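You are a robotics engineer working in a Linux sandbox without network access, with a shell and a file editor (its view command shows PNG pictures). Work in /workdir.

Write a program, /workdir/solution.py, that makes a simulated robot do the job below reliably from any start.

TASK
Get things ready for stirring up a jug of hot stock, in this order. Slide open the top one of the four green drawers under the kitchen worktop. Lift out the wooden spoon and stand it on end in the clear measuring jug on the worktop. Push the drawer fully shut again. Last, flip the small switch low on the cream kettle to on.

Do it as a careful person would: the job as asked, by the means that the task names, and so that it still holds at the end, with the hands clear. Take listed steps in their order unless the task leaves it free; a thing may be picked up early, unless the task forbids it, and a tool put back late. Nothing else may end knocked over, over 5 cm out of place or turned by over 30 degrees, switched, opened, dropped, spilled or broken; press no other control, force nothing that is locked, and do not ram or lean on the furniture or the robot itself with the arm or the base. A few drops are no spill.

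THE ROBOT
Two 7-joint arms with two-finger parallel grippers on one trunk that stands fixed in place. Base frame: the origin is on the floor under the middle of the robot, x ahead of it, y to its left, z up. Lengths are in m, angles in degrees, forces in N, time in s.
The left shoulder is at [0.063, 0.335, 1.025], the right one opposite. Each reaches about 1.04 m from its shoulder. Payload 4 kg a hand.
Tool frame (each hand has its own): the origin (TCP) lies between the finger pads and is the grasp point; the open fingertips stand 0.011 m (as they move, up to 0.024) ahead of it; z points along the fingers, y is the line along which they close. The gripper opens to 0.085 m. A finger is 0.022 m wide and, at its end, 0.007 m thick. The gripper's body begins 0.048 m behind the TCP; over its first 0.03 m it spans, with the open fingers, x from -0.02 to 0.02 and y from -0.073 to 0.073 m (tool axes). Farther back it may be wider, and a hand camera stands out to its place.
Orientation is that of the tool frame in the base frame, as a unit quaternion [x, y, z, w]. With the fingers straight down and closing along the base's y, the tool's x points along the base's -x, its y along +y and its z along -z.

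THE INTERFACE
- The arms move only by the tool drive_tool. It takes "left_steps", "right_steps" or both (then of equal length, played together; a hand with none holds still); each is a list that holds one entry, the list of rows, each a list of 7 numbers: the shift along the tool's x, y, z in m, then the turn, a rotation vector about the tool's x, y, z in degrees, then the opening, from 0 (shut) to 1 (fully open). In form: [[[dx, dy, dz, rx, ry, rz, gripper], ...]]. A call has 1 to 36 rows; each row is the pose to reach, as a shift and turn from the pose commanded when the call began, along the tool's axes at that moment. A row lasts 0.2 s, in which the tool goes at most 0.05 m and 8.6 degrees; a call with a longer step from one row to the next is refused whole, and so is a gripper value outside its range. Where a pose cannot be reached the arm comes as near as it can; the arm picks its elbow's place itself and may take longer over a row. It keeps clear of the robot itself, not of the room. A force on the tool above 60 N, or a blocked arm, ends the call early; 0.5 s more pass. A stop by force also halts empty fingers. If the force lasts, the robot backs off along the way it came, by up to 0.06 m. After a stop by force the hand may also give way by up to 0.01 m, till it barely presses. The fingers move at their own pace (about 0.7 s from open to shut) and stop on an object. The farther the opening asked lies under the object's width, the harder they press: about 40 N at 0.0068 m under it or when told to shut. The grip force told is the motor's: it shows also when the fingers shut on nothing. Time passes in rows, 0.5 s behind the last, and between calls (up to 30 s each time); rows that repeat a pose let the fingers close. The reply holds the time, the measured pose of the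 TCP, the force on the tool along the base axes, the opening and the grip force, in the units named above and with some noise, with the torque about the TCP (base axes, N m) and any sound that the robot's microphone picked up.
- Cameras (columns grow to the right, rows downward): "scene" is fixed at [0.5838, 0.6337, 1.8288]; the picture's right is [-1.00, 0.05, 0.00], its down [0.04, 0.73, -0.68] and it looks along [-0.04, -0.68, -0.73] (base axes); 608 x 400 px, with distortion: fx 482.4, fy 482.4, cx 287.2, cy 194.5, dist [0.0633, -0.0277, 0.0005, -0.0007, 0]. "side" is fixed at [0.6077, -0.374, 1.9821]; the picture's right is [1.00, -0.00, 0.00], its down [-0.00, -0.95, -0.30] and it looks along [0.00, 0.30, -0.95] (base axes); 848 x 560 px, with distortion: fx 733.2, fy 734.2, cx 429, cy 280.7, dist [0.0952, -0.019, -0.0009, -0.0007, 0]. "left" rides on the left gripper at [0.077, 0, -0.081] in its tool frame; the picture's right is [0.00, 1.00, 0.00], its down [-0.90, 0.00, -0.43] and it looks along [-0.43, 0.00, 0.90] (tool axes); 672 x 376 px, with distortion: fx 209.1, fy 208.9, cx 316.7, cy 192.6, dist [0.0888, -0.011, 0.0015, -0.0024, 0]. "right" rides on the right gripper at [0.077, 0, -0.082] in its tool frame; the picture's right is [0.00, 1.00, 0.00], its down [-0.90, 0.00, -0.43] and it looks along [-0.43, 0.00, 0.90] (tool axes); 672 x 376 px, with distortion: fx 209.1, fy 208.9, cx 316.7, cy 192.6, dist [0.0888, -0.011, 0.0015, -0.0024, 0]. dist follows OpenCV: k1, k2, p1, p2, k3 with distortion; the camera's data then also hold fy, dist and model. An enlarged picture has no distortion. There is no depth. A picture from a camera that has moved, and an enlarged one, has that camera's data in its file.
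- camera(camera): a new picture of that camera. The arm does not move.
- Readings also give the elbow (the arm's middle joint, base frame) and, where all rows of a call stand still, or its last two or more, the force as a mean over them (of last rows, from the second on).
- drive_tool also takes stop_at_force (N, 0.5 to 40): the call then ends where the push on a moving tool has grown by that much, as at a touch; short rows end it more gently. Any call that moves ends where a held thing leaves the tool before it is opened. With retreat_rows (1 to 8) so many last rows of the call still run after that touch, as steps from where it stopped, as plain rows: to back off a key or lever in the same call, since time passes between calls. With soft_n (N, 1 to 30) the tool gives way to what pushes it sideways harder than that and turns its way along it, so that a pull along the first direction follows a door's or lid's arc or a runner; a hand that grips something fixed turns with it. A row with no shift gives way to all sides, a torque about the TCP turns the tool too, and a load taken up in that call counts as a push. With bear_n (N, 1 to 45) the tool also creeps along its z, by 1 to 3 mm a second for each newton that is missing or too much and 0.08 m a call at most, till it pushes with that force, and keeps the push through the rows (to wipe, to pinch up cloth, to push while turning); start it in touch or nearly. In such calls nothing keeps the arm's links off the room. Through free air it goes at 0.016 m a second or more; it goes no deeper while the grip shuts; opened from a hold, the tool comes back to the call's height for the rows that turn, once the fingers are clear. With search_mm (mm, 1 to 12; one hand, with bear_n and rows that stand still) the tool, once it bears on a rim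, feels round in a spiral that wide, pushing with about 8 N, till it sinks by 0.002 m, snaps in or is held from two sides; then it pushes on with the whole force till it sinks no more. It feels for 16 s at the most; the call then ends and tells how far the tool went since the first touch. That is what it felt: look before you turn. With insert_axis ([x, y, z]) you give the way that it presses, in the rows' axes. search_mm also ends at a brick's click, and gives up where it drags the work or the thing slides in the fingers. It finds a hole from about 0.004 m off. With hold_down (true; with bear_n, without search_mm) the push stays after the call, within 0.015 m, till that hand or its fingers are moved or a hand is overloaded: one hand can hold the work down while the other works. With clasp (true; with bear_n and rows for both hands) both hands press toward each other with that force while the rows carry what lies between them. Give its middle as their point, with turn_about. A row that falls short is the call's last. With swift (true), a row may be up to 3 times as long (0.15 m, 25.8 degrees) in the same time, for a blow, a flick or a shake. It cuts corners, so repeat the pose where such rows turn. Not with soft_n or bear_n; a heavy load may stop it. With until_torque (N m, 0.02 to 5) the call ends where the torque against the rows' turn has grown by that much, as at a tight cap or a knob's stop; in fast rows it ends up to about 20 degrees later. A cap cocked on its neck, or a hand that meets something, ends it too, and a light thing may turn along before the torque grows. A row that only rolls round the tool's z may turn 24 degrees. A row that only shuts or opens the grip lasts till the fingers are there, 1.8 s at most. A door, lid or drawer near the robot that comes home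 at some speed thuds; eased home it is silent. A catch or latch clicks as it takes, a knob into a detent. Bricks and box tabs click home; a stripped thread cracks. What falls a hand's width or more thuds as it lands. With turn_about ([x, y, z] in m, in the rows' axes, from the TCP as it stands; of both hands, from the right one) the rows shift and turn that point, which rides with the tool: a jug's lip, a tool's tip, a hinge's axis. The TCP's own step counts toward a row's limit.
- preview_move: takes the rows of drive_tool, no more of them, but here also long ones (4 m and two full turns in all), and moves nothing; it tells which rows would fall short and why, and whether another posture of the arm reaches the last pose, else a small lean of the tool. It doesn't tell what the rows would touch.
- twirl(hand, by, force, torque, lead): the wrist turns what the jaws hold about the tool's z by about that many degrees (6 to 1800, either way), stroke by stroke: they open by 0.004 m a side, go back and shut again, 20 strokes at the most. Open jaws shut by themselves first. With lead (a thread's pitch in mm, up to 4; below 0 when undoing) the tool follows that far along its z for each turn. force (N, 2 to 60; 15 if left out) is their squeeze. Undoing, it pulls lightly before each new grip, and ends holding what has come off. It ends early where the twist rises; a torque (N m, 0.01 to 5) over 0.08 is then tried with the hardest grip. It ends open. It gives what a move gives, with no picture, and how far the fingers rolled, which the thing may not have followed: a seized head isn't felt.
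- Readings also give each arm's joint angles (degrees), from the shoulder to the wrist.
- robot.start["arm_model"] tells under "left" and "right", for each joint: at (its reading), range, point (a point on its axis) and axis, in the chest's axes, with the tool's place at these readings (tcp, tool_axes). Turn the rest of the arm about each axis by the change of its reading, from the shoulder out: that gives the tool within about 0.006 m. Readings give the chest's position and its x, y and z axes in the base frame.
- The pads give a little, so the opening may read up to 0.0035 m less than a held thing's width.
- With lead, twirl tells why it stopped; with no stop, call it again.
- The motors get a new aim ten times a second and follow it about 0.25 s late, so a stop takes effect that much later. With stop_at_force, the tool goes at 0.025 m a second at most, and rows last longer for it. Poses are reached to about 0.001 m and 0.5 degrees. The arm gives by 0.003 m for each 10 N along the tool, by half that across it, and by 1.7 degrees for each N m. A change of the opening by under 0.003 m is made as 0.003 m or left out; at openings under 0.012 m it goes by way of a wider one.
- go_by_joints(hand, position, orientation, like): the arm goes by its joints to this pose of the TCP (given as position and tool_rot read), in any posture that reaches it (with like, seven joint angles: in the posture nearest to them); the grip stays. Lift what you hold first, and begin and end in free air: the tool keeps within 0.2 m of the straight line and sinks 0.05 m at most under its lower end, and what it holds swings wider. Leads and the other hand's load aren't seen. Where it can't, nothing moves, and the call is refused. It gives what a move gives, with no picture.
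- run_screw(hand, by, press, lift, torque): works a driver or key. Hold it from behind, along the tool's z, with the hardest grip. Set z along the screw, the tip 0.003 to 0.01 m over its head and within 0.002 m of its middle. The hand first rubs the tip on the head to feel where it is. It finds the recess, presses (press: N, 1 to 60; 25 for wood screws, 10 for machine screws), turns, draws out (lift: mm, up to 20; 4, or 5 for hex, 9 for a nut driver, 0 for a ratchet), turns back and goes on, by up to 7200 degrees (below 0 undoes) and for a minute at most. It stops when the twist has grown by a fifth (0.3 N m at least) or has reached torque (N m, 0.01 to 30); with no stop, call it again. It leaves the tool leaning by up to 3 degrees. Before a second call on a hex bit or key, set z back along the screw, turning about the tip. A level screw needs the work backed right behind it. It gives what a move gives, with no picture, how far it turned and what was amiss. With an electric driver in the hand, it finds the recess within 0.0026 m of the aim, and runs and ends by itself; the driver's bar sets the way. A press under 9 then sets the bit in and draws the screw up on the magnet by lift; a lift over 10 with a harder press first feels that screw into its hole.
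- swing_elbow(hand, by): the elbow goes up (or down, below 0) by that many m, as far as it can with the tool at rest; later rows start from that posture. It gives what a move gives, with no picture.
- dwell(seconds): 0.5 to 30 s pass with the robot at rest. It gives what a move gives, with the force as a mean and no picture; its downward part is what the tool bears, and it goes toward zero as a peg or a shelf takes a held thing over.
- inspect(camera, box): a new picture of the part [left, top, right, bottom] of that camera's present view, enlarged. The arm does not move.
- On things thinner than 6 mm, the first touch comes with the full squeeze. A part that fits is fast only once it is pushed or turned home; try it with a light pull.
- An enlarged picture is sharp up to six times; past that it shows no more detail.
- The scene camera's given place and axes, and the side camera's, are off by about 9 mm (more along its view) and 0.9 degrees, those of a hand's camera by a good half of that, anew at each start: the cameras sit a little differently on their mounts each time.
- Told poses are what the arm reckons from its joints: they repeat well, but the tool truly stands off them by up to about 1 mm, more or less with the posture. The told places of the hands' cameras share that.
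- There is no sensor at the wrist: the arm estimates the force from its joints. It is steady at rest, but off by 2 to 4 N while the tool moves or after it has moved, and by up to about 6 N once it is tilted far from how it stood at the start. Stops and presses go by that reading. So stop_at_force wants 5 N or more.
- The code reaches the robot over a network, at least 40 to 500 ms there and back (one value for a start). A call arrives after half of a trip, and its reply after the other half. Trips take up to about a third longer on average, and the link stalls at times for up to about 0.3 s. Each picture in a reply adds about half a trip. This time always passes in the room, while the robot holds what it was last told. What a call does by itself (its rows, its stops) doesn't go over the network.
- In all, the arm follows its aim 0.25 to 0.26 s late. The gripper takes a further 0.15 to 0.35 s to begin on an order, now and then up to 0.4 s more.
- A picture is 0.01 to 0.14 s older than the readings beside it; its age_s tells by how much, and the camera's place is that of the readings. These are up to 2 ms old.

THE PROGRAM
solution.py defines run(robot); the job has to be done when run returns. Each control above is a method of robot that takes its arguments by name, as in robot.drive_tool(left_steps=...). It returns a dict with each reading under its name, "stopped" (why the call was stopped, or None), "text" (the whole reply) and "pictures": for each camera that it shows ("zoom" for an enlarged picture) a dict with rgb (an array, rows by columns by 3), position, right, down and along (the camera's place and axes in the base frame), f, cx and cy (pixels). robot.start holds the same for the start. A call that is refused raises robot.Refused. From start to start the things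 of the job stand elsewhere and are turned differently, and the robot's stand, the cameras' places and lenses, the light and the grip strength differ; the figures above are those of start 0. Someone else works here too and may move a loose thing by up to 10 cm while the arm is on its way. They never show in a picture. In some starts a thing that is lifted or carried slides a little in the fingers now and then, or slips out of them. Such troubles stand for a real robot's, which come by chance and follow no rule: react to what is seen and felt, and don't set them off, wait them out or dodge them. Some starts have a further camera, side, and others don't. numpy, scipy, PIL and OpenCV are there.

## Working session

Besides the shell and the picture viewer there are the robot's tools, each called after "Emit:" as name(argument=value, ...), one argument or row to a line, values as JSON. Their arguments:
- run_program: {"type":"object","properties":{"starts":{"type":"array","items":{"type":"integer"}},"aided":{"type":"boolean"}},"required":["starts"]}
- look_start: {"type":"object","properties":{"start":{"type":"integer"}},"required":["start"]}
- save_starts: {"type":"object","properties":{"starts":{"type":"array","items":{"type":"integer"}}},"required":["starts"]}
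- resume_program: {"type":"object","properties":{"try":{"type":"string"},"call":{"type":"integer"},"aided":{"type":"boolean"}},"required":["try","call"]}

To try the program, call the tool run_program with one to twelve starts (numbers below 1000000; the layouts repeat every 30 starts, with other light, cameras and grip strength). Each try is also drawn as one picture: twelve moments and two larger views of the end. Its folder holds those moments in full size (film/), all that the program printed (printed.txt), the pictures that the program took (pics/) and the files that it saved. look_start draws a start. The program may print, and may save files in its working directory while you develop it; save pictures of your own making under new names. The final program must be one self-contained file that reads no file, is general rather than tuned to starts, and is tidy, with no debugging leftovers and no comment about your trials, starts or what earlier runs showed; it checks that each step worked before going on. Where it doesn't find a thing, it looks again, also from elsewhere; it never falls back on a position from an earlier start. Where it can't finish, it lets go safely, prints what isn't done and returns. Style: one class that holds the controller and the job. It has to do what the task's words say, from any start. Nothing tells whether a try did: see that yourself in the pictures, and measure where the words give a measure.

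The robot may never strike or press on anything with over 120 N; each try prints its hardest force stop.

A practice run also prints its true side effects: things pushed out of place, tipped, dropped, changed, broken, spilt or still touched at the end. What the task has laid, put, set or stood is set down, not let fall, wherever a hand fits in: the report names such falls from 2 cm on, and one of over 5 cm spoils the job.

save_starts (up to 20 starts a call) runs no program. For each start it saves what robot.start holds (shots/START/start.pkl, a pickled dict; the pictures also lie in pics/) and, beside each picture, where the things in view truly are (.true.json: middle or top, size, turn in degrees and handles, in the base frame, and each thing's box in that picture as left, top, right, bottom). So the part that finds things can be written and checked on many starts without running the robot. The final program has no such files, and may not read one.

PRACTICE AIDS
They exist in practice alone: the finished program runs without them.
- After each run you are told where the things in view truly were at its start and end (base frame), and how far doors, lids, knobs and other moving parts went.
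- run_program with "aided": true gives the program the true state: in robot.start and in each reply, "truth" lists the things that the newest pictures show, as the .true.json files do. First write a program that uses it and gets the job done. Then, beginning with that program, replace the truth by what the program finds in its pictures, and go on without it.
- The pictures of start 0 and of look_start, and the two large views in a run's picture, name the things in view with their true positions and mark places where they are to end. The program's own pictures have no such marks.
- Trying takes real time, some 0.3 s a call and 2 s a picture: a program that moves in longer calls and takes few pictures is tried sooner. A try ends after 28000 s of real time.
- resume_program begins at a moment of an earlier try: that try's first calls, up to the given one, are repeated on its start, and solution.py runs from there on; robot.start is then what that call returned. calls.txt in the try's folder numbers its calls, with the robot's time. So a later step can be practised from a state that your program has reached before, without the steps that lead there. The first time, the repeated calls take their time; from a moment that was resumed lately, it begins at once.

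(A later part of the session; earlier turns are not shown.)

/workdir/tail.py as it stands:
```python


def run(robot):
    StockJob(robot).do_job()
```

```bash
cd /workdir && ls && wc -l src/*.py && cat mk.sh
```

```text
__pycache__
dbg.py
dev.py
e1.py
e2.py
e3.py
e4.py
e5.py
e6.py
e7.py
ed.py
feas.py
geo.py
kin.py
lg.sh
lib.py
mk.sh
mont.py
pics
runs
shots
sm.py
solution.py
src
src_bak1
src_bak2
src_bak3
src_bak4
start0
t1.py
t10.py
t11.py
t12.py
t13.py
t14.py
t15.py
t16.py
t17.py
t18.py
t19.py
t2.py
t20.py
t21.py
t22.py
t23.py
t24.py
t24b.py
t25.py
t26.py
t27.py
t28.py
t29.py
t3.py
t30.py
t31.py
t4.py
t5.py
t6.py
t7.py
t8.py
t9.py
t_open.py
tail.py
truth.py
v
  222 src/0head.py
  334 src/1plan.py
  117 src/2see.py
  119 src/2see_b.py
  124 src/2see_c.py
  102 src/2see_d.py
  591 src/3job.py
 1609 total
#!/bin/bash
cd /workdir; if [ "$1" = final ]; then cat src/[0-9]*.py tail.py > solution.py; else cat src/[0-9]*.py dbg.py e7.py > solution.py; fi; python -m py_compile solution.py
```

```bash
cd /workdir && cat src/0head.py src/1plan.py
```

```text
"""Fetch the wooden spoon from the top drawer, stand it in the measuring jug,
shut the drawer and switch the kettle on.

The job is laid out in a kitchen frame that is found in the pictures: its origin
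lies on the floor under the top drawer's handle, X points into the cabinets, Y
along them to the left and Z up. Lengths are in metres, angles in degrees.
"""
from contextlib import suppress
from itertools import combinations, product
from types import SimpleNamespace

import cv2
import numpy as np
from scipy import ndimage
from scipy.optimize import least_squares
from scipy.spatial.transform import Rotation

X, Y, Z = np.eye(3)
HANDS = ("left", "right")


class StockJob:
    """The controller of the two arms, the picture reading and the job."""

    # The furniture and the things of the job.
    WORKTOP = 0.91
    WORKTOP_EDGE = 0.0
    BAR_HEIGHT = 0.796
    LOWER_BARS = (0.652, 0.509, 0.407)
    DRAWER_FRONT = 0.03
    DRAWER_INSIDE = 0.064
    DRAWER_SIDE = 0.235
    DRAWER_FLOOR = 0.759
    DRAWER_TRAVEL = 0.46
    JUG_HEIGHT = 0.145
    JUG_RIM = 0.06
    JUG_FOOT = 0.049
    JUG_FLOOR = 0.005
    SPOON_LENGTH = 0.3
    SPOON_RADIUS = 0.006
    CELL = 0.002

    # Keep-out boxes (low corner, high corner) in the kitchen frame.
    ROOM = np.array([
        [[0.0, -3.0, 0.87], [0.7, 1.2, 0.91]],       # worktop
        [[0.03, -3.0, 0.0], [0.7, 1.2, 0.922]],      # cabinets and flat things on top
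        [[-0.06, -3.0, 0.0], [0.1, 1.2, 0.66]],      # lower handles and doors
        [[-0.06, 0.31, 0.0], [0.1, 1.2, 0.86]],      # appliance to the left
        [[-0.02, -3.0, 0.0], [0.1, -0.31, 0.86]],    # appliance to the right
        [[0.11, 0.04, 0.9], [0.7, 0.42, 1.11]],      # things left of the kettle
        [[0.03, 0.24, 0.9], [0.2, 0.42, 1.01]],
        [[-0.01, 0.41, 0.9], [0.7, 1.2, 1.19]],
        [[0.13, 0.44, 0.9], [0.7, 0.7, 1.29]],
        [[0.04, -3.0, 0.9], [0.7, -0.63, 1.02]],     # things right of the jug
        [[0.3, -3.0, 0.9], [0.7, -0.5, 1.2]],
        [[0.58, -3.0, 0.0], [0.9, 1.2, 2.5]],        # wall
        [[0.25, -0.9, 1.38], [0.7, 1.2, 2.5]],       # wall cupboards
        [[-2.5, -3.0, 0.0], [-1.15, 1.2, 1.05]],     # bench across the aisle
    ])
    # The robot's shelf, mast and head in its base frame.
    TRUNK = np.array([
        [[-0.10, -0.465, 0.69], [0.17, 0.465, 0.74]],
        [[-0.08, -0.03, 0.0], [-0.02, 0.03, 1.42]],
        [[-0.13, -0.10, 1.40], [0.04, 0.10, 1.62]],
    ])
    # The hand behind its fingers as balls (x, y, z, radius) in the tool frame.
    PALM = np.array([
        [0, 0.02, -0.075, 0.025], [0, -0.02, -0.075, 0.025], [0, 0, -0.122, 0.039],
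        [0, 0, -0.15, 0.039], [0, 0, -0.18, 0.039], [0, 0, -0.215, 0.042], [0, 0, -0.26, 0.047],
        [0.083, 0, -0.1, 0.022], [-0.042, 0, -0.096, 0.018], [-0.042, 0, -0.112, 0.018],
        [0.06, 0.026, -0.155, 0.027], [0.06, -0.026, -0.155, 0.027],
    ])
    # The arm as balls: (from joint, to joint, share of the way, radius).
    LINKS = np.array(
        [[0, 1, -0.5, 0.05], [0, 1, 0.2, 0.055], [0, 1, 1.0, 0.075]]
        + [[1, 3, k / 6, 0.06] for k in range(1, 6)] + [[1, 3, 1.0, 0.07]]
        + [[3, 5, k / 5, 0.052] for k in range(1, 5)] + [[3, 5, 1.0, 0.06]])
    FULL_OPENING = 0.085
    FINGERTIP = 0.0235
    CAMERA_PLACE = np.array([0.077, 0.0, -0.081])
    CAMERA_PITCH = 25.5

    def __init__(self, robot):
        self.robot = robot
        self.readings = dict(robot.start)
        self.random = np.random.default_rng(1)
        self.origin, self.heading = np.zeros(3), np.eye(3)
        self.grips = {hand: 1.0 for hand in HANDS}
        self.loads = {hand: np.zeros((0, 4)) for hand in HANDS}
        self.parked = set()
        self.things = {}
        self.reserved = np.zeros((0, 4))
        self.doubt = 0.0
        self.mounts = {}
        self.drawer = 0.0
        self.jug = self.handle_azimuth = self.kettle = self.switch_azimuth = None
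        self.held = self.lift = None
        self.missed = []
        self.stretched = False
        chest = np.array(robot.start["chest position"])
        self.arms = {}
        for hand in HANDS:
            model = robot.start["arm_model"][hand]
            axes = self.unit(model["axis"])
            self.arms[hand] = SimpleNamespace(
                at=np.array(model["at"]), limits=np.array(model["range"]).T, axes=axes,
                skews=np.array([np.cross(np.eye(3), axis) for axis in axes]),
                points=np.array(model["point"]) + chest, tcp=np.array(model["tcp"]) + chest,
                tool=np.array(model["tool_axes"]).T)

    # ------------------------------------------------------------ geometry

    @staticmethod
    def unit(vector):
        vector = np.asarray(vector, float)
        return vector / np.linalg.norm(vector, axis=-1, keepdims=True)

    @staticmethod
    def turn(axis, degrees):
        return Rotation.from_rotvec(np.asarray(axis) * degrees, degrees=True).as_matrix()

    @staticmethod
    def direction(azimuth, elevation=0.0):
        a, e = np.radians([azimuth, elevation])
        return np.array([np.cos(a) * np.cos(e), np.sin(a) * np.cos(e), np.sin(e)])

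    def tool_frame(self, fingers, closing):
        """The tool's axes for fingers that point and close along these lines."""
        z = self.unit(fingers)
        x = self.unit(np.cross(closing, z))
        return np.column_stack([x, np.cross(z, x), z])

    def viewing_pose(self, eye, target, roll):
        """The tool pose that shows the target from eye, well above the fingers."""
        along = self.unit(target - eye)
        side = self.turn(along, roll) @ self.unit(np.cross(Z + 0.01 * X, along))
        axes = self.tool_frame(along, side) @ self.turn(Y, self.CAMERA_PITCH / 2)
        return eye - axes @ self.CAMERA_PLACE, axes

    @staticmethod
    def between(start, end, share):
        """The pose (or stack of poses) that far along the straight way."""
        swing = Rotation.from_matrix(end[1] @ np.swapaxes(start[1], -1, -2)).as_rotvec()
        return (start[0] + (end[0] - start[0]) * share,
                Rotation.from_rotvec(swing * share).as_matrix() @ start[1])

    @staticmethod
    def steps_between(start, end, shift, angle):
        swing = Rotation.from_matrix(end[1] @ np.swapaxes(start[1], -1, -2)).magnitude()
        way = np.linalg.norm(end[0] - start[0], axis=-1)
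        return max(1, int(np.ceil(max(np.max(way) / shift, np.degrees(np.max(swing)) / angle))))

    @staticmethod
    def rod(start, end, radius):
        """A rod as a row of balls."""
        count = int(np.linalg.norm(end - start) / max(radius, 0.015)) + 2
        return np.column_stack([np.linspace(start, end, count), np.full(count, radius)])

    @staticmethod
    def box_distance(points, boxes):
        """Signed distance from each point to the nearest of the boxes."""
        x, y, z = np.moveaxis(points, -1, 0).astype(np.float32)
        nearest = np.inf
        for low, high in np.asarray(boxes, np.float32):
            a, b, c = (np.maximum(lo - v, v - hi) for v, lo, hi in zip((x, y, z), low, high))
            outside = np.sqrt(np.maximum(a, 0) ** 2 + np.maximum(b, 0) ** 2 + np.maximum(c, 0) ** 2)
            nearest = np.minimum(nearest, outside + np.minimum(np.maximum(a, np.maximum(b, c)), 0))
        return nearest

    @staticmethod
    def ball_distance(points, balls):
        """Distance from each point to the nearest of the balls."""
        squares = ((points ** 2).sum(-1)[..., None] + (balls[..., :3] ** 2).sum(-1)[..., None, :]
                   - 2 * points @ np.swapaxes(balls[..., :3], -1, -2))
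        return (np.sqrt(np.maximum(squares, 0)) - balls[..., None, :, 3]).min(-1)

    def cone_distance(self, points, cones):
        """Distance to upright cones on the worktop: (x, y, foot radius, top radius, height)."""
        x, y, z = np.moveaxis(points - self.WORKTOP * Z, -1, 0).astype(np.float32)
        nearest = np.inf
        for a, b, foot, top, height in np.asarray(cones, np.float32):
            aside = np.hypot(x - a, y - b) - foot - (top - foot) * np.clip(z / height, 0, 1)
            beyond = np.maximum(z - height, -z)
            outside = np.hypot(np.maximum(aside, 0), np.maximum(beyond, 0))
            nearest = np.minimum(nearest, outside + np.minimum(np.maximum(aside, beyond), 0))
        return nearest

    def to_base(self, points):
        return points @ self.heading.T + self.origin

    def from_base(self, points):
        return (np.asarray(points) - self.origin) @ self.heading

    def shift_frame(self, offset, yaw):
        """Move the kitchen frame by an offset and a turn given in that frame."""
        self.origin = self.to_base(np.array([offset[0], offset[1], 0.0]))
        self.heading = self.heading @ self.turn(Z, yaw)

    # ------------------------------------------------------------ readings

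    def call(self, control, **arguments):
        reply = getattr(self.robot, control)(**arguments)
        self.readings.update(reply)
        return reply

    def pose(self, hand):
        axes = Rotation.from_quat(self.readings[hand + "_tool_rot"]).as_matrix()
        return self.from_base(self.readings[hand + "_position"]), self.heading.T @ axes

    def joints(self, hand):
        return np.array(self.readings[hand + "_joint angles"], float)

    def width(self, hand):
        return self.readings[hand + "_grip_width"]

    def force(self, hand):
        return np.array(self.readings[hand + "_contact_force"]) @ self.heading

    @staticmethod
    def other(hand):
        return HANDS[1 - HANDS.index(hand)]

    # ---------------------------------------------------------- kinematics

    def chain(self, hand, postures):
        """Tool poses, joint places and joint axes for a stack of postures."""
        arm = self.arms[hand]
        angles = np.radians(postures - arm.at)
        axes = np.broadcast_to(self.heading.T, (len(postures), 3, 3))
        place = np.broadcast_to(self.from_base(arm.points[0]), (len(postures), 3))
        places, lines = [], []
        for j, reach in enumerate(np.diff(np.vstack([arm.points, arm.tcp]), axis=0)):
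            places.append(place)
            lines.append(axes @ arm.axes[j])
            angle, skew = angles[:, j, None, None], arm.skews[j]
            axes = axes @ (np.eye(3) + np.sin(angle) * skew + (1 - np.cos(angle)) * (skew @ skew))
            place = place + axes @ reach
        return place, axes @ arm.tool, np.stack(places, 1), np.stack(lines, 1)

    def solve(self, hand, postures, goals, rounds):
        """Bring postures to their goal poses by least joint motion, as the arm does."""
        for remaining in range(rounds, -1, -1):
            tcp, axes, places, lines = self.chain(hand, postures)
            swing = np.cross(axes, goals[1], axis=1).sum(2) / 2
            facing = (axes * goals[1]).sum((1, 2)) > 1
            swing[~facing] /= np.linalg.norm(swing[~facing], axis=1, keepdims=True) + 1e-9
            error = np.hstack([goals[0] - tcp, swing])
            if not remaining:
                return postures, np.abs(error * [1, 1, 1, 0.2, 0.2, 0.2]).max(1) < 0.002
            jacobian = np.concatenate([np.cross(lines, tcp[:, None] - places), lines], 2)
            damping = 1e-4 + 0.03 * (error ** 2).sum(1)[:, None, None]
            system = jacobian.transpose(0, 2, 1) @ jacobian + damping * np.eye(6)
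            step = np.degrees(jacobian @ np.linalg.solve(system, error[..., None]))[..., 0]
            postures = np.clip(postures + step, *self.arms[hand].limits)

    # ----------------------------------------------------------- clearance

    def hand_balls(self, width, tips=True):
        half = width / 2
        finger = [[0, 0.052 + 0.2 * half, -0.072, 0.013], [0, 0.034 + 0.6 * half, -0.047, 0.013],
                  [0, half + 0.016, -0.026, 0.014]]
        if tips:
            finger += [[0, half + 0.005, -0.004, 0.012], [0, half + 0.003, 0.013, 0.011]]
        return np.vstack([self.PALM, finger, np.array(finger) * [1, -1, 1, 1]])

    def arm_balls(self, places):
        first, second, share, radius = self.LINKS.T
        start, end = places[:, first.astype(int)], places[:, second.astype(int)]
        centres = start + (end - start) * share[:, None]
        return np.dstack([centres, np.broadcast_to(radius, centres.shape[:2])])

    @staticmethod
    def placed(balls, tcp, axes):
        centres = tcp[:, None] + balls[:, :3] @ axes.transpose(0, 2, 1)
        return np.dstack([centres, np.broadcast_to(balls[:, 3], centres.shape[:2])])

    def robot_balls(self, hand, loaded=True, posture=None):
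        """One arm, its hand and its load, as they stand now unless a posture is given."""
        tcp, axes, places, _ = self.chain(hand, self.joints(hand)[None] if posture is None else posture)
        carried = np.vstack([self.hand_balls(self.width(hand)), self.loads[hand][:None if loaded else 0]])
        return np.vstack([self.arm_balls(places)[0], self.placed(carried, tcp, axes)[0]])

    def swept_balls(self, hand, poses):
        """The room that an arm will need to go through poses."""
        posture, balls = self.joints(hand)[None], []
        for start, end in zip(poses, poses[1:]):
            steps = self.steps_between(start, end, 0.07, 20)
            for share in np.arange(1, steps + 1) / steps:
                place, axes = self.between(start, end, share)
                posture, _ = self.solve(hand, posture, (place[None], axes[None]), 5)
                balls.append(self.robot_balls(hand, False, posture))
        return np.vstack(balls)

    def drawer_boxes(self, opened):
        boxes = np.array([
            [[-0.007, -0.1, 0.79], [0.03, 0.1, 0.802]],      # handle
            [[0.03, -0.272, 0.725], [0.048, 0.272, 0.866]],  # front
            [[0.048, -0.25, 0.72], [0.064, 0.25, 0.83]],
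            [[0.048, -0.25, 0.72], [0.55, -0.232, 0.83]],    # sides
            [[0.048, 0.232, 0.72], [0.55, 0.25, 0.83]],
            [[0.048, -0.25, 0.72], [0.55, 0.25, self.DRAWER_FLOOR]],
        ])
        return boxes - opened * X

    def room_distance(self, points, opened, ignore=()):
        """Distance from points to the furniture and the things on it."""
        distance = self.box_distance(points, np.vstack([self.ROOM, self.drawer_boxes(opened)]))
        for name, cones in self.things.items():
            if name not in ignore:
                distance = np.minimum(distance, self.cone_distance(points, cones))
        return distance - self.doubt

    def clearance(self, hand, postures, carried, opened, ignore=()):
        """How far each posture stays outside the safety margins, in metres."""
        tcp, axes, places, _ = self.chain(hand, postures)
        arm, tool = self.arm_balls(places), self.placed(carried, tcp, axes)
        balls = np.concatenate([arm[:, 3:], tool], 1)
        points, radii = balls[..., :3], balls[..., 3]
        margins = np.r_[np.full(arm.shape[1] - 3, 0.015), np.full(len(carried), 0.004)]
        gaps = np.minimum(self.room_distance(points, opened, ignore) - margins,
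                          self.box_distance(self.to_base(points), self.TRUNK) - 0.02)
        if self.other(hand) not in ignore:
            other = np.vstack([self.robot_balls(self.other(hand)), self.reserved])
            gaps = np.minimum(gaps, self.ball_distance(points, other) - 0.03)
        far = np.concatenate([arm[:, -1:], tool], 1)
        own = self.ball_distance(far[..., :3], arm[:, :7]) - far[..., 3] - 0.015
        return np.minimum((gaps - radii).min(1), own.min(1))

    # ------------------------------------------------------------ planning

    @staticmethod
    def option(hand, poses, cost=0.0, **details):
        return SimpleNamespace(hand=hand, poses=poses, cost=cost, **details)

    def rank(self, options, width, opened=None, touching=None, ignore=(), load=None, seeds=14):
        """Find postures in which the options' tool paths are clear; best first.

        opened gives the drawer's place at each pose of the path. From the pose
        numbered touching on, the fingertips and the load may meet things.
        """
        ranked = []
        for hand in HANDS:
            mine = [option for option in options if option.hand == hand]
            if not mine:
                continue
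            count = len(mine[0].poses)
            drawer = np.broadcast_to(self.drawer if opened is None else opened, count)
            free = np.vstack([self.hand_balls(width), self.loads[hand] if load is None else load])
            shapes = [free if touching is None or k < touching else self.hand_balls(width, False)
                      for k in range(count)]
            path = [(np.array([o.poses[k][0] for o in mine]), np.array([o.poses[k][1] for o in mine]))
                    for k in range(count)]
            usable = np.ones(len(mine), bool)
            shoulder = self.from_base(self.arms[hand].points[1])
            for pose, shape, place in zip(path, shapes, drawer):
                balls = self.placed(shape, *pose)
                usable &= (self.room_distance(balls[..., :3], place, ignore) - shape[:, 3]).min(1) > 0.004
                reach = np.linalg.norm(pose[0] - 0.31 * pose[1][:, :, 2] - shoulder, axis=1)
                usable &= (0.24 < reach) & (reach < 0.732)
            owner = np.repeat(np.flatnonzero(usable), seeds)
            if not len(owner):
                continue
            low, high = self.arms[hand].limits
            postures = self.random.uniform(low * 0.8, high * 0.8, (len(owner), 7))
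            postures[:, 3] = 80
            postures[::seeds] = self.joints(hand)
            postures[1::seeds] = self.joints(hand) + self.random.normal(0, 25, (usable.sum(), 7))
            first, gap, slack = None, np.full(len(owner), np.inf), np.full(len(owner), np.inf)
            for k in range(count):
                before = max(k - 1, 0)
                steps = self.steps_between(path[before], path[k], 0.03, 10)
                for share in np.arange(1, steps + 1) / steps:
                    goal = self.between(path[before], path[k], share)
                    moved, reached = self.solve(hand, postures, (goal[0][owner], goal[1][owner]),
                                                3 if k else 18)
                    if k:
                        reached &= np.abs(moved - postures).max(1) < 30
                    else:
                        first = moved
                    bent = np.minimum(moved[:, 3] - 8, np.minimum(moved - low, high - moved).min(1))
                    slack = np.minimum(slack, bent)
                    alive = reached & (slack > 4)
                    if alive.any():
                        place = drawer[before] + (drawer[k] - drawer[before]) * share
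                        gap[alive] = np.minimum(gap[alive], self.clearance(
                            hand, moved[alive], shapes[k], place, ignore))
                    alive &= gap > 0
                    owner, postures, first, gap, slack = (
                        values[alive] for values in (owner, moved, first, gap, slack))
                    if not len(owner):
                        break
                if not len(owner):
                    break
            travel = np.abs(first - self.joints(hand)) @ [1, 1, 1, 1, 0.6, 0.6, 0.4]
            costs = travel / 150 - np.minimum(gap, 0.03) * 60 - np.minimum(slack, 20) / 10
            ranked += [SimpleNamespace(**vars(mine[index]), posture=posture, total=cost + mine[index].cost)
                       for index, posture, cost in zip(owner, first, costs)]
        return sorted(ranked, key=lambda choice: choice.total)

    def route(self, hand, goal):
        """Postures that lead from the present one to the goal through free air."""
        carried = np.vstack([self.hand_balls(self.width(hand)), self.loads[hand]])
        ends = np.array([self.joints(hand), goal])
        tight = np.minimum(self.clearance(hand, ends, carried, self.drawer), 0.012) - 0.001
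        low, high = self.arms[hand].limits

        def passable(sources, targets):
            """What share of each straight way is free; a tight end may be left as the gap widens."""
            steps = np.ceil(np.abs(targets - sources).max(1) / 3 + 0.01)
            free, alive = np.zeros(len(targets)), np.arange(len(targets))
            while len(alive):
                shares = np.minimum((free[alive, None] + np.arange(1, 7)) / steps[alive, None], 1)
                postures = (sources[alive, None] + (targets - sources)[alive, None] * shares[..., None]).reshape(-1, 7)
                away = np.abs(postures[:, None] - ends).max(2)
                needed = np.minimum((tight + np.maximum(away - 4, 0) * 0.0006).min(1), 0.012)
                good = (self.clearance(hand, postures, carried, self.drawer) > needed).reshape(shares.shape)
                free[alive] += good.cumprod(1).sum(1)
                alive = alive[good.all(1) & (free[alive] < steps[alive])]
            return np.minimum(free / steps, 1)

        trees = [[[posture]] for posture in ends]
        for _ in range(14):
            tips = [np.array([branch[-1] for branch in tree]) for tree in trees]
            pairs = np.column_stack([np.arange(len(tips[0])), np.linalg.norm(tips[0][:, None] - tips[1], axis=2).argmin(1)])
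            pairs = np.vstack([pairs[-60:], [[0, k] for k in range(len(tips[1]))][-60:]])
            linked = pairs[passable(tips[0][pairs[:, 0]], tips[1][pairs[:, 1]]) == 1]
            if len(linked):
                way = min((np.array(trees[0][a] + trees[1][b][::-1]) for a, b in linked),
                          key=lambda way: np.linalg.norm(np.diff(way, axis=0), axis=1).sum())
                taken = [0]
                while taken[-1] < len(way) - 1:
                    ahead = way[taken[-1] + 1:]
                    free = passable(np.tile(way[taken[-1]], (len(ahead), 1)), ahead) == 1
                    taken.append(taken[-1] + 1 + max([0, *np.flatnonzero(free)]))
                return list(way[taken[1:]])
            for tree, tip in zip(trees, tips):
                aims = ends[0] + (ends[1] - ends[0]) * self.random.uniform(0, 1, (100, 1))
                aims += self.random.normal(0, 1, aims.shape) * self.random.uniform(15, 70, (100, 1))
                aims = np.clip(aims, low + 12, high - 12)
                parents = np.linalg.norm(aims[:, None] - tip, axis=2).argmin(1)
                parents[::3] = self.random.integers(len(tip), size=len(parents[::3]))
                strides = (aims - tip[parents]) * 0.8 * passable(tip[parents], aims)[:, None]
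                tree += [[*tree[parent], tip[parent] + stride] for parent, stride in zip(parents, strides)
                         if np.abs(stride).max() > 4]
        return None

    # -------------------------------------------------------------- motion

    def drive(self, hand, poses, step=0.035, **conditions):
        """Move the tool straight through poses; tell why it stopped early, if it did."""
        trail = [self.pose(hand)]
        for pose in poses:
            last = trail[-1]
            steps = self.steps_between(last, pose, step, 6.5)
            trail += [self.between(last, pose, k / steps) for k in range(1, steps + 1)]
        for begin in range(0, len(trail) - 1, 36):
            place, axes = trail[begin]
            rows = [[*((p - place) @ axes).tolist(),
                     *Rotation.from_matrix(axes.T @ a).as_rotvec(degrees=True).tolist(), self.grips[hand]]
                    for p, a in trail[begin + 1:begin + 37]]
            stopped = self.call("drive_tool", **{hand + "_steps": [rows]}, **conditions)["stopped"]
            if stopped:
                return stopped
        return None

    def shift(self, hand, offset, **conditions):
        place, axes = self.pose(hand)
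        return self.drive(hand, [(place + offset, axes)], **conditions)

    def press_to(self, hand, pose, force, step):
        """Drive to a pose, making up for what the arm gives, with no more than that added force."""
        resting = self.force(hand)
        for _ in range(3):
            left = force - np.linalg.norm(self.force(hand) - resting)
            if (left < 5 or np.linalg.norm(self.pose(hand)[0] - pose[0]) < 0.003
                    or self.drive(hand, [pose], step=step, stop_at_force=float(left))):
                return

    def set_grip(self, hand, width):
        if abs(width / self.FULL_OPENING - self.grips[hand]) > 0.01:
            self.grips[hand] = float(width / self.FULL_OPENING)
            self.call("drive_tool", **{hand + "_steps": [[[0, 0, 0, 0, 0, 0, self.grips[hand]]] * 2]})

    def hop(self, hand, pose, posture):
        self.call("go_by_joints", hand=hand, position=self.to_base(pose[0]).tolist(),
                  orientation=Rotation.from_matrix(self.heading @ pose[1]).as_quat().tolist(),
                  like=posture.tolist())
        return not self.readings["stopped"] and np.abs(self.joints(hand) - posture).max() < 15

    def travel(self, choice):
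        """Take the arm to the first pose of a ranked choice, in its posture."""
        hand = choice.hand
        way = self.route(hand, choice.posture)
        if way is None:
            return False
        for end in way:
            start = self.joints(hand)
            hops = int((np.abs(end - start) / [40, 40, 50, 40, 70, 50, 100]).max()) + 1
            for k in range(1, hops + 1):
                posture = start + (end - start) * k / hops
                tcp, axes, _, _ = self.chain(hand, posture[None])
                pose = choice.poses[0] if end is way[-1] and k == hops else (tcp[0], axes[0])
                try:
                    if not self.hop(hand, pose, posture):
                        return False
                except self.robot.Refused:
                    return False
        return np.linalg.norm(self.pose(hand)[0] - choice.poses[0][0]) < 0.008

    def travel_to_best(self, options, width, **conditions):
        """Go to the start of the best of one hand's options, and return it."""
        for seeds in (14, 40):
            tried = []
            for choice in self.rank(options, width, seeds=seeds, **conditions):
                if any(np.abs(choice.posture - posture).max() < 25 for posture in tried):
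                    continue
                if not len(self.loads[choice.hand]):
                    self.set_grip(choice.hand, width)
                self.parked.discard(choice.hand)
                if self.travel(choice):
                    return choice
                tried.append(choice.posture)
                if len(tried) == 4:
                    break
        return None

    def park(self, hand):
        """Fold an empty arm away from the drawer and the jug."""
        if hand in self.parked or len(self.loads[hand]):
            return
        shoulder = self.from_base(self.arms[hand].points[1])
        work = np.array([[0, -0.3], [0, 0.2], [-0.3, 0], self.from_base([0.3, 0, 0])[:2]])
        options = []
        for azimuth, height, roll in product(range(0, 360, 20), (1.15, 1.3), (0, 90, 180, 270)):
            place = shoulder * [1, 1, 0] + 0.33 * self.direction(azimuth) + height * Z
            nearness = 0.62 - min(0.62, np.linalg.norm(work - place[:2], axis=1).min())
            axes = self.tool_frame(-Z, self.direction(azimuth + roll))
            options.append(self.option(hand, [(place, axes)], 12 * nearness))
        if self.travel_to_best(options, self.width(hand)):
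            self.parked.add(hand)

    def take_up(self, options, width, ignore=(), **conditions):
        """Pick the hand with the best option, clear the other away and go there."""
        best = {}
        for choice in self.rank(options, width, ignore=(*ignore, *HANDS), **conditions):
            best.setdefault(choice.hand, choice.total + (choice.hand in self.parked))
        for hand in sorted(HANDS, key=lambda hand: best.get(hand, np.inf)):
            mine = [option for option in options if option.hand == hand]
            if mine and (hand in best or self.rank(mine, width, ignore=(*ignore, *HANDS), seeds=40,
                                                   **conditions)):
                self.park(self.other(hand))
                choice = self.travel_to_best(mine, width, ignore=ignore, **conditions)
                if choice:
                    return choice
        return None
```

```bash
cd /workdir && cat src/3job.py | head -310
```

```text
    # -------------------------------------------------------------- survey

    def find_kitchen(self):
        """Lay the kitchen frame roughly, turning the wrists for more views if need be."""
        pictures = [self.photograph(camera) for camera in self.robot.start["pictures"]]
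        for turn in (50, -100, None):
            if self.rough_kitchen(pictures) > 40:
                return
            for hand in HANDS if turn else ():
                place, axes = self.pose(hand)
                self.drive(hand, [(place, self.turn(Z, turn) @ axes)])
                pictures.append(self.photograph(hand))
        raise RuntimeError("the green drawers are not in sight")

    def scan_worktop(self, hand, target):
        """Views of the worktop from several sides, with the camera rolled differently in each."""
        ahead = np.degrees(np.arctan2(*(target - self.from_base(self.arms[hand].points[1]))[1::-1]))
        self.park(self.other(hand))
        pictures = [self.look(target, 0.26, distance * np.array([1, 1.2, 1.45]), ahead + aside * np.array([1, 0.5, 0]),
                              elevation - np.array([0, 10, 20]), [hand], ["unknown"], roll + np.array([0, -30, 30]))
                    for distance, aside, elevation, roll in
                    ((0.5, 0, 45, 0), (0.6, -18, 38, 90), (0.45, 0, 58, 180), (0.55, 18, 42, 270))]
        return [picture for picture in pictures if picture]

    def survey(self):
        """Find the drawers, the jug and the kettle, and true up the hands' cameras."""
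        self.find_kitchen()
        self.doubt = 0.025
        self.things["unknown"] = [[0.2, along, 0.2, 0.2, 0.23] for along in np.arange(-0.6, 0.21, 0.1)]
        target = np.array([0.13, -0.22, self.WORKTOP + 0.06])
        pictures = [picture for hand in HANDS for picture in self.scan_worktop(hand, target)]
        if len(pictures) < 3:
            raise RuntimeError("the hands' cameras can't be brought over the worktop")
        self.calibrate(pictures)
        self.fit_edge(pictures)
        for azimuth in (0, -30, 30):
            front = self.look(0.72 * Z, 0.3, (0.45, 0.38), azimuth + np.array([0, -20, 20, -40, 40]), (25, 35, 15))
            if front and self.fit_bars(front) > 0.3:
                break
        else:
            raise RuntimeError("the four handles don't show")
        self.doubt = 0.0
        self.find_jug_and_kettle(pictures, [(0.26, -0.25)] * 2, (0.22, 0.5))
        del self.things["unknown"]

    def find_jug_and_kettle(self, pictures, places, span):
        """Find both within span of their places; look from other sides where one doesn't show."""
        for aside in (0, 1, -1, 2, -2):
            if aside or not pictures:
                target = np.r_[np.mean(places, 0)[:2] + np.sign(aside) * np.array([0, span[1] / 2]), 0.99]
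                views = [self.look(target, 0.22, (0.45, 0.55, 0.7), azimuth + np.array([0, -15, 15, -30, 30]),
                                   (50, 40, 60, 30), ignore=list(self.things))
                         for azimuth in 20 * aside + np.array([-20, 30])]
                pictures = [picture for picture in views if picture]
            if pictures:
                jug = self.locate(pictures, self.jug_body, self.jug_handle, places[0], span)
                kettle = self.locate(pictures, self.kettle_body, self.kettle_fittings, places[1], span)
                if jug is not None and kettle is not None:
                    self.place_jug(jug)
                    self.place_kettle(kettle)
                    return
        raise RuntimeError("the jug or the kettle doesn't show")

    def look_at_worktop_again(self):
        places = [(*self.jug[:2], self.handle_azimuth), (*self.kettle[:2], self.switch_azimuth)]
        self.find_jug_and_kettle([], places, (0.13, 0.13))

    # -------------------------------------------------------------- drawer

    def bar_pose(self, opened, pitch, yaw, flip):
        """The tool's pose on the drawer's handle."""
        closing = self.direction(0, 90 - pitch)
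        fingers = self.turn(closing, yaw) @ self.direction(0, -pitch)
        return np.array([-opened, 0, self.BAR_HEIGHT]), self.tool_frame(fingers, flip * closing)

    @staticmethod
    def backed(pose, distance):
        return pose[0] - distance * pose[1][:, 2], pose[1]

    def drawer_room(self):
        """How far the drawer can come out before it nears the robot's shelf."""
        travels = np.arange(0, self.DRAWER_TRAVEL, 0.0005)
        outline = np.linspace([0.048, -0.272, 0.72], [0.048, 0.272, 0.72], 110)
        gaps = self.box_distance(self.to_base(outline - travels[:, None, None] * X), self.TRUNK).min(1)
        return travels[np.minimum.accumulate(gaps) > 0.002][-1]

    def see_drawer(self, span):
        """Look at the top handle, within span of where it is believed to be, and note its place."""
        for azimuth in (0, 40, -40):
            picture = self.look(np.array([-self.drawer, 0, self.BAR_HEIGHT]), 0.16 + span / 2, (0.36, 0.45, 0.55),
                                azimuth + np.array([0, -20, 20, -45, 45, -70, 70]), (48, 58, 38))
            if picture:
                light = self.layers(picture, 0.8)[0]
                place, shown = self.maximise(
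                    lambda places: self.bar_shown(picture, light, places, self.BAR_HEIGHT),
                    (np.arange(-self.drawer - span, min(span - self.drawer, 0.008), 0.002),
                     np.arange(-0.012, 0.013, 0.004), [0]), 2)
                if shown > 0.3:
                    self.drawer = max(0.0, -place[0])
                    return
        raise RuntimeError("the top drawer's handle doesn't show")

    def sliding_options(self, goal):
        """Ways to take the handle, slide it to goal and let go, and the drawer's places on them."""
        inner, outer = sorted((goal, self.drawer))
        middle = min(max(0.07, inner), outer)
        order = 1 if goal > self.drawer else -1
        options = []
        for hand, pitch, steeper, yaw, swing, flip in product(
                HANDS, (15, 30), (0, 25), range(-40, 41, 20), (0, -20, 20), (1, -1)):
            if abs(yaw + swing) <= 50:
                near = self.bar_pose(inner, pitch, yaw, flip)
                far = self.bar_pose(outer, pitch + steeper, yaw + swing, flip)
                poses = [self.backed(near, 0.07), near, self.bar_pose(middle, pitch, yaw, flip),
                         far, self.backed(far, 0.045)]
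                options.append(self.option(hand, poses[::order], abs(yaw) / 40 + steeper / 25 + abs(swing) / 20))
        return options, [inner, inner, middle, outer, outer][::order]

    def holds(self, hand, width=0.012):
        return abs(self.width(hand) - width) < 0.006

    def slide_drawer(self, goal):
        """Take the handle and slide it toward goal, as far as an arm can; tell whether that worked."""
        for share in (1, 0.95, 0.88, 0.8, 0.5):
            options, travels = self.sliding_options(goal + (1 - share) * (self.drawer - goal))
            choice = self.take_up(options, 0.04, opened=travels, touching=1)
            if choice:
                break
        else:
            raise RuntimeError("no arm can slide the drawer")
        home = travels[-1] == 0
        hand, (_, grip, middle, end, _) = choice.hand, choice.poses
        self.drive(hand, [grip], stop_at_force=10)
        self.set_grip(hand, 0)
        if self.holds(hand):
            rest = 0.02 / max(0.02, np.linalg.norm(end[0] - middle[0]))
            self.drive(hand, [middle, self.between(end, middle, rest)], step=0.02)
        for force in (10, 20, 30, 40):
            if self.holds(hand):
                self.drive(hand, [(end[0] + 0.012 * home * X, end[1])], step=0.004, stop_at_force=force)
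                if abs(self.pose(hand)[0][0] - end[0][0]) < (0.002 if home else 0.012):
                    break
        held = self.holds(hand)
        self.drawer = max(0.0, -self.pose(hand)[0][0])
        self.set_grip(hand, 0.04)
        self.drive(hand, [self.backed(self.pose(hand), 0.045)])
        return held and abs(self.drawer - goal) < (0.1 if goal else 0.012)

    def open_drawer(self):
        for _ in range(4):
            if self.slide_drawer(self.drawer_room()):
                return
            self.see_drawer(0.1)
        raise RuntimeError("the drawer won't slide open")

    def shut_drawer(self):
        for _ in range(4):
            home = self.slide_drawer(0.0)
            self.see_drawer(0.04 if home else 0.1)
            if self.drawer < (0.006 if home else 0.002):
                self.drawer = 0.0
                return
        raise RuntimeError("the drawer won't shut")

    # --------------------------------------------------------------- spoon

    def spoon_balls(self, end, along):
        handle = self.rod(end + 0.004 * along, end + 0.23 * along, 0.007)
        return np.vstack([handle, self.rod(end + 0.245 * along, end + 0.278 * along, 0.024)])

    def wall_gap(self, balls):
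        """How far balls stay inside the front and side walls of the drawer."""
        gaps = np.minimum(balls[..., 0] - self.DRAWER_INSIDE + self.drawer,
                          self.DRAWER_SIDE - np.abs(balls[..., 1]))
        return (gaps - balls[..., 3]).min(-1)

    def misses(self, pose):
        """How often the spoon was missed from about this pose."""
        return sum(self.steps_between(pose, missed, 0.015, 8) == 1 for missed in self.missed)

    def pinches(self, spoon, places, tilts, rolls, twists):
        """Ways to pinch the lying spoon for which the hand has room.

        The place counts from the handle's end. The hand tilts toward that end
        and rolls about the spoon; a twisted pinch swings the spoon into line.
        """
        end, along = spoon
        found = []
        for place, tilt, roll, twist, flip in product(places, tilts, rolls, twists, (1, -1)):
            line = self.turn(Z, twist) @ along
            across, point = np.cross(Z, line), end + place * along
            swing = self.turn(line, roll)
            axes = self.tool_frame(swing @ self.turn(across, -tilt) @ -Z, flip * swing @ across)
            held = 0.048 if place > 0.23 else 0.012
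            width = (held + 0.024 + 0.024 * abs(along @ across)) / (along @ line)
            if width > self.FULL_OPENING:
                continue
            rise = 0.011 * abs(axes[2, 0]) + (held / 2 + 0.007) * abs(axes[2, 1])
            tip = point + line * 0.008 * tilt / 45
            tip[2] = end[2] - self.SPOON_RADIUS + rise
            pose = tip - self.FINGERTIP * axes[:, 2], axes
            balls = self.placed(self.hand_balls(width, False), pose[0][None], axes[None])[0]
            gap = (self.room_distance(balls[:, :3], self.drawer) - balls[:, 3]).min()
            tips = np.column_stack([tip + np.outer([-1, 1], across * width / 2), [0.012, 0.012]])
            swung = point - place * line, line
            if min(gap - 0.004, self.wall_gap(tips), self.wall_gap(self.spoon_balls(*swung)) + 0.003) > 0:
                cost = abs(roll) / 10 + abs(twist) * (20 + abs(tilt)) / 500 + 200 * max(0, 0.015 - gap)
                found.append(SimpleNamespace(pose=pose, width=width, held=held, spoon=swung, place=place, tilt=tilt,
                                             flip=flip, cost=cost + 2 * self.misses(pose)))
        return found

    def standing_options(self, hand, held, slants):
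        """Ways to stand the held spoon in the jug and lean it on the rim, off the spout and the kettle.

        It may enter at a slant and come upright on its way down.
        """
        end, along = held
        tip, foot = end + self.SPOON_LENGTH * along, self.jug + self.JUG_FLOOR * Z
        upright = self.tool_frame(-along, Y).T
        options = []
        for azimuth, slant in product(range(0, 360, 10), slants):
            axes = self.turn(Z, azimuth) @ upright
            away = axes[:, 1] @ self.unit(self.jug - self.kettle)
            toward = axes[:, 1] * (1 if away > 0 else -1)
            slanted = self.turn(self.unit(np.cross(axes[:, 2], Z)), slant) @ axes
            above = self.jug + (self.JUG_HEIGHT + 0.04) * Z - slanted @ tip, slanted
            down = foot - axes @ tip, axes
            tipping, pivot = self.turn(np.cross(Z, toward), 15), foot + 0.02 * Z
            leant = pivot + 0.007 * toward + tipping @ (down[0] - pivot), tipping @ axes
            poses = [above, (down[0] + 0.04 * Z, axes), down, leant, self.backed(leant, 0.07)]
            cost = 3 * (1 - abs(away)) + 3 * (toward @ self.direction(self.handle_azimuth) < -0.8) + abs(slant) / 8
            options.append(self.option(hand, poses, cost, toward=toward))
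        return options

    @staticmethod
    def seen_from(pose, spoon):
        return (spoon[0] - pose[0]) @ pose[1], spoon[1] @ pose[1]

    def lifting_options(self, spoon):
        """Grips from which the spoon can be lifted out and stood in the jug."""
        options, reachable = [], {}
        for pinch in self.pinches(spoon, (0.06, 0.08, 0.1, 0.12), (0, 15, 30), (0,), (0,)):
            balls = self.spoon_balls(*pinch.spoon)
            slide = max(0, (balls[:, 0] + balls[:, 3]).max() - self.WORKTOP_EDGE + 0.02) * -X
            if self.wall_gap(balls + np.r_[slide, 0]) < 0.005:
                continue
            place, axes = pinch.pose
            poses = [self.backed(pinch.pose, 0.06), pinch.pose, (place + 0.01 * Z, axes),
                     (place + slide + 0.01 * Z, axes), (place + slide + 0.15 * Z, axes)]
            cost = pinch.cost + abs(pinch.place - 0.08) * 30 + abs(pinch.tilt - 15) / 30
            for hand in HANDS:
                kind = hand, pinch.tilt, pinch.flip
                if kind not in reachable:
                    held = self.seen_from(pinch.pose, pinch.spoon)
                    ways = self.rank(self.standing_options(hand, held, (0,))[::2], 0.012, ignore=HANDS, seeds=8)
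                    reachable[kind] = len({id(way.poses) for way in ways})
                if reachable[kind] > 1:
                    options.append(self.option(hand, poses, cost + 2 / reachable[kind], pinch=pinch))
        return options

    def raking_options(self, spoon):
        """Ways to set the fingertips down behind a crosswise spoon and draw it forward."""
        end, along = spoon
        behind = np.cross(Z, along) * (1 if along[1] < 0 else -1)
        room = (end + 0.15 * along)[0] - (self.DRAWER_INSIDE - self.drawer + self.WORKTOP_EDGE) / 2
        options = []
        for place, tilt, flip, pull in product((0.17, 0.14, 0.11), (20, 30, 40, 50), (1, -1), (0.13, 0.09, 0.06, 0.035)):
            way = -pull * behind
            if behind[0] < 0.7 or -way[0] > room or self.wall_gap(self.spoon_balls(end + way, along)) < 0.015:
                continue
            axes = self.tool_frame(self.turn(np.cross(behind, Z), tilt) @ -Z, flip * along)
            tip = (end + place * along + (0.02 + 0.012 * np.tan(np.radians(tilt))) * behind
                   + (0.011 * abs(axes[2, 0]) - self.SPOON_RADIUS) * Z)
            pose = tip - self.FINGERTIP * axes[:, 2], axes
            drawn = pose[0] + way - 0.012 * behind, axes
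            poses = [self.backed(pose, 0.06), pose, drawn, self.backed(drawn, 0.055)]
            cost = 15 * (0.3 - place - pull) + tilt / 40 + 2 * self.misses(pose)
            options += [self.option(hand, poses, cost, pinch=SimpleNamespace(pose=pose, width=0.04, held=0, place=place))
                        for hand in HANDS]
        return options

    def dragging_options(self, spoon):
        """Ways to pinch the spoon and draw it toward the open middle of the drawer, crosswise."""
        middle = np.array([(self.DRAWER_INSIDE - self.drawer + self.WORKTOP_EDGE) / 2, 0, spoon[0][2]])

        def misplacement(end, along):
            ends = np.array([end, end + self.SPOON_LENGTH * along]) - middle
            return np.abs(ends[:, 0]).max() + 0.5 * abs(ends[:, 1].mean())

        pinches = self.pinches(spoon, (0.016, 0.024, 0.04, 0.08, 0.12, 0.16, 0.2, 0.263), (0, 15, 30, 40, 45, -15, -30, -40),
                               (0, 8, -8), (0, 20, -20, 33, -33, 44, -44))
        for pinch in pinches:
            pinch.cost += abs(pinch.tilt) / 40 + 40 * max(0, 0.04 - pinch.place)
            pinch.cost += 1 + pinch.cost if pinch.held > 0.02 else 0
        options = []
        drags = ((1, 1), (1, 0.6), (0.6, 0.6), (1, 0.3), (0.6, 0.3), (1, 0), (0.6, 0), (0.35, 0))
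        for pinch, crosswise, (draw, share) in product(
                sorted(pinches, key=lambda pinch: pinch.cost)[:40], (Y, -Y), drags):
            (end, along), (place, axes) = pinch.spoon, pinch.pose
            point = end + pinch.place * along
            angle = share * np.degrees(np.arctan2(np.cross(along, crosswise)[2], along @ crosswise))
            line = self.turn(Z, angle) @ along
            way = middle + (pinch.place - self.SPOON_LENGTH / 2) * line - point
            way = np.array([draw * (middle[0] - point[0]), min(draw, 0.2 + share) * way[1], 0])
            gain = misplacement(end, along) - misplacement(point + way - pinch.place * line, line)
            if along @ crosswise < -0.4 or gain < 0.02:
                continue
            poses, gaps = [], []
            for gone, turned, lift in ((0, 0, 5), (0.4, 0, 5), (0.7, 0.5, 5), (1, 1, 5), (1, 1, 1), (1, 1, 55)):
```

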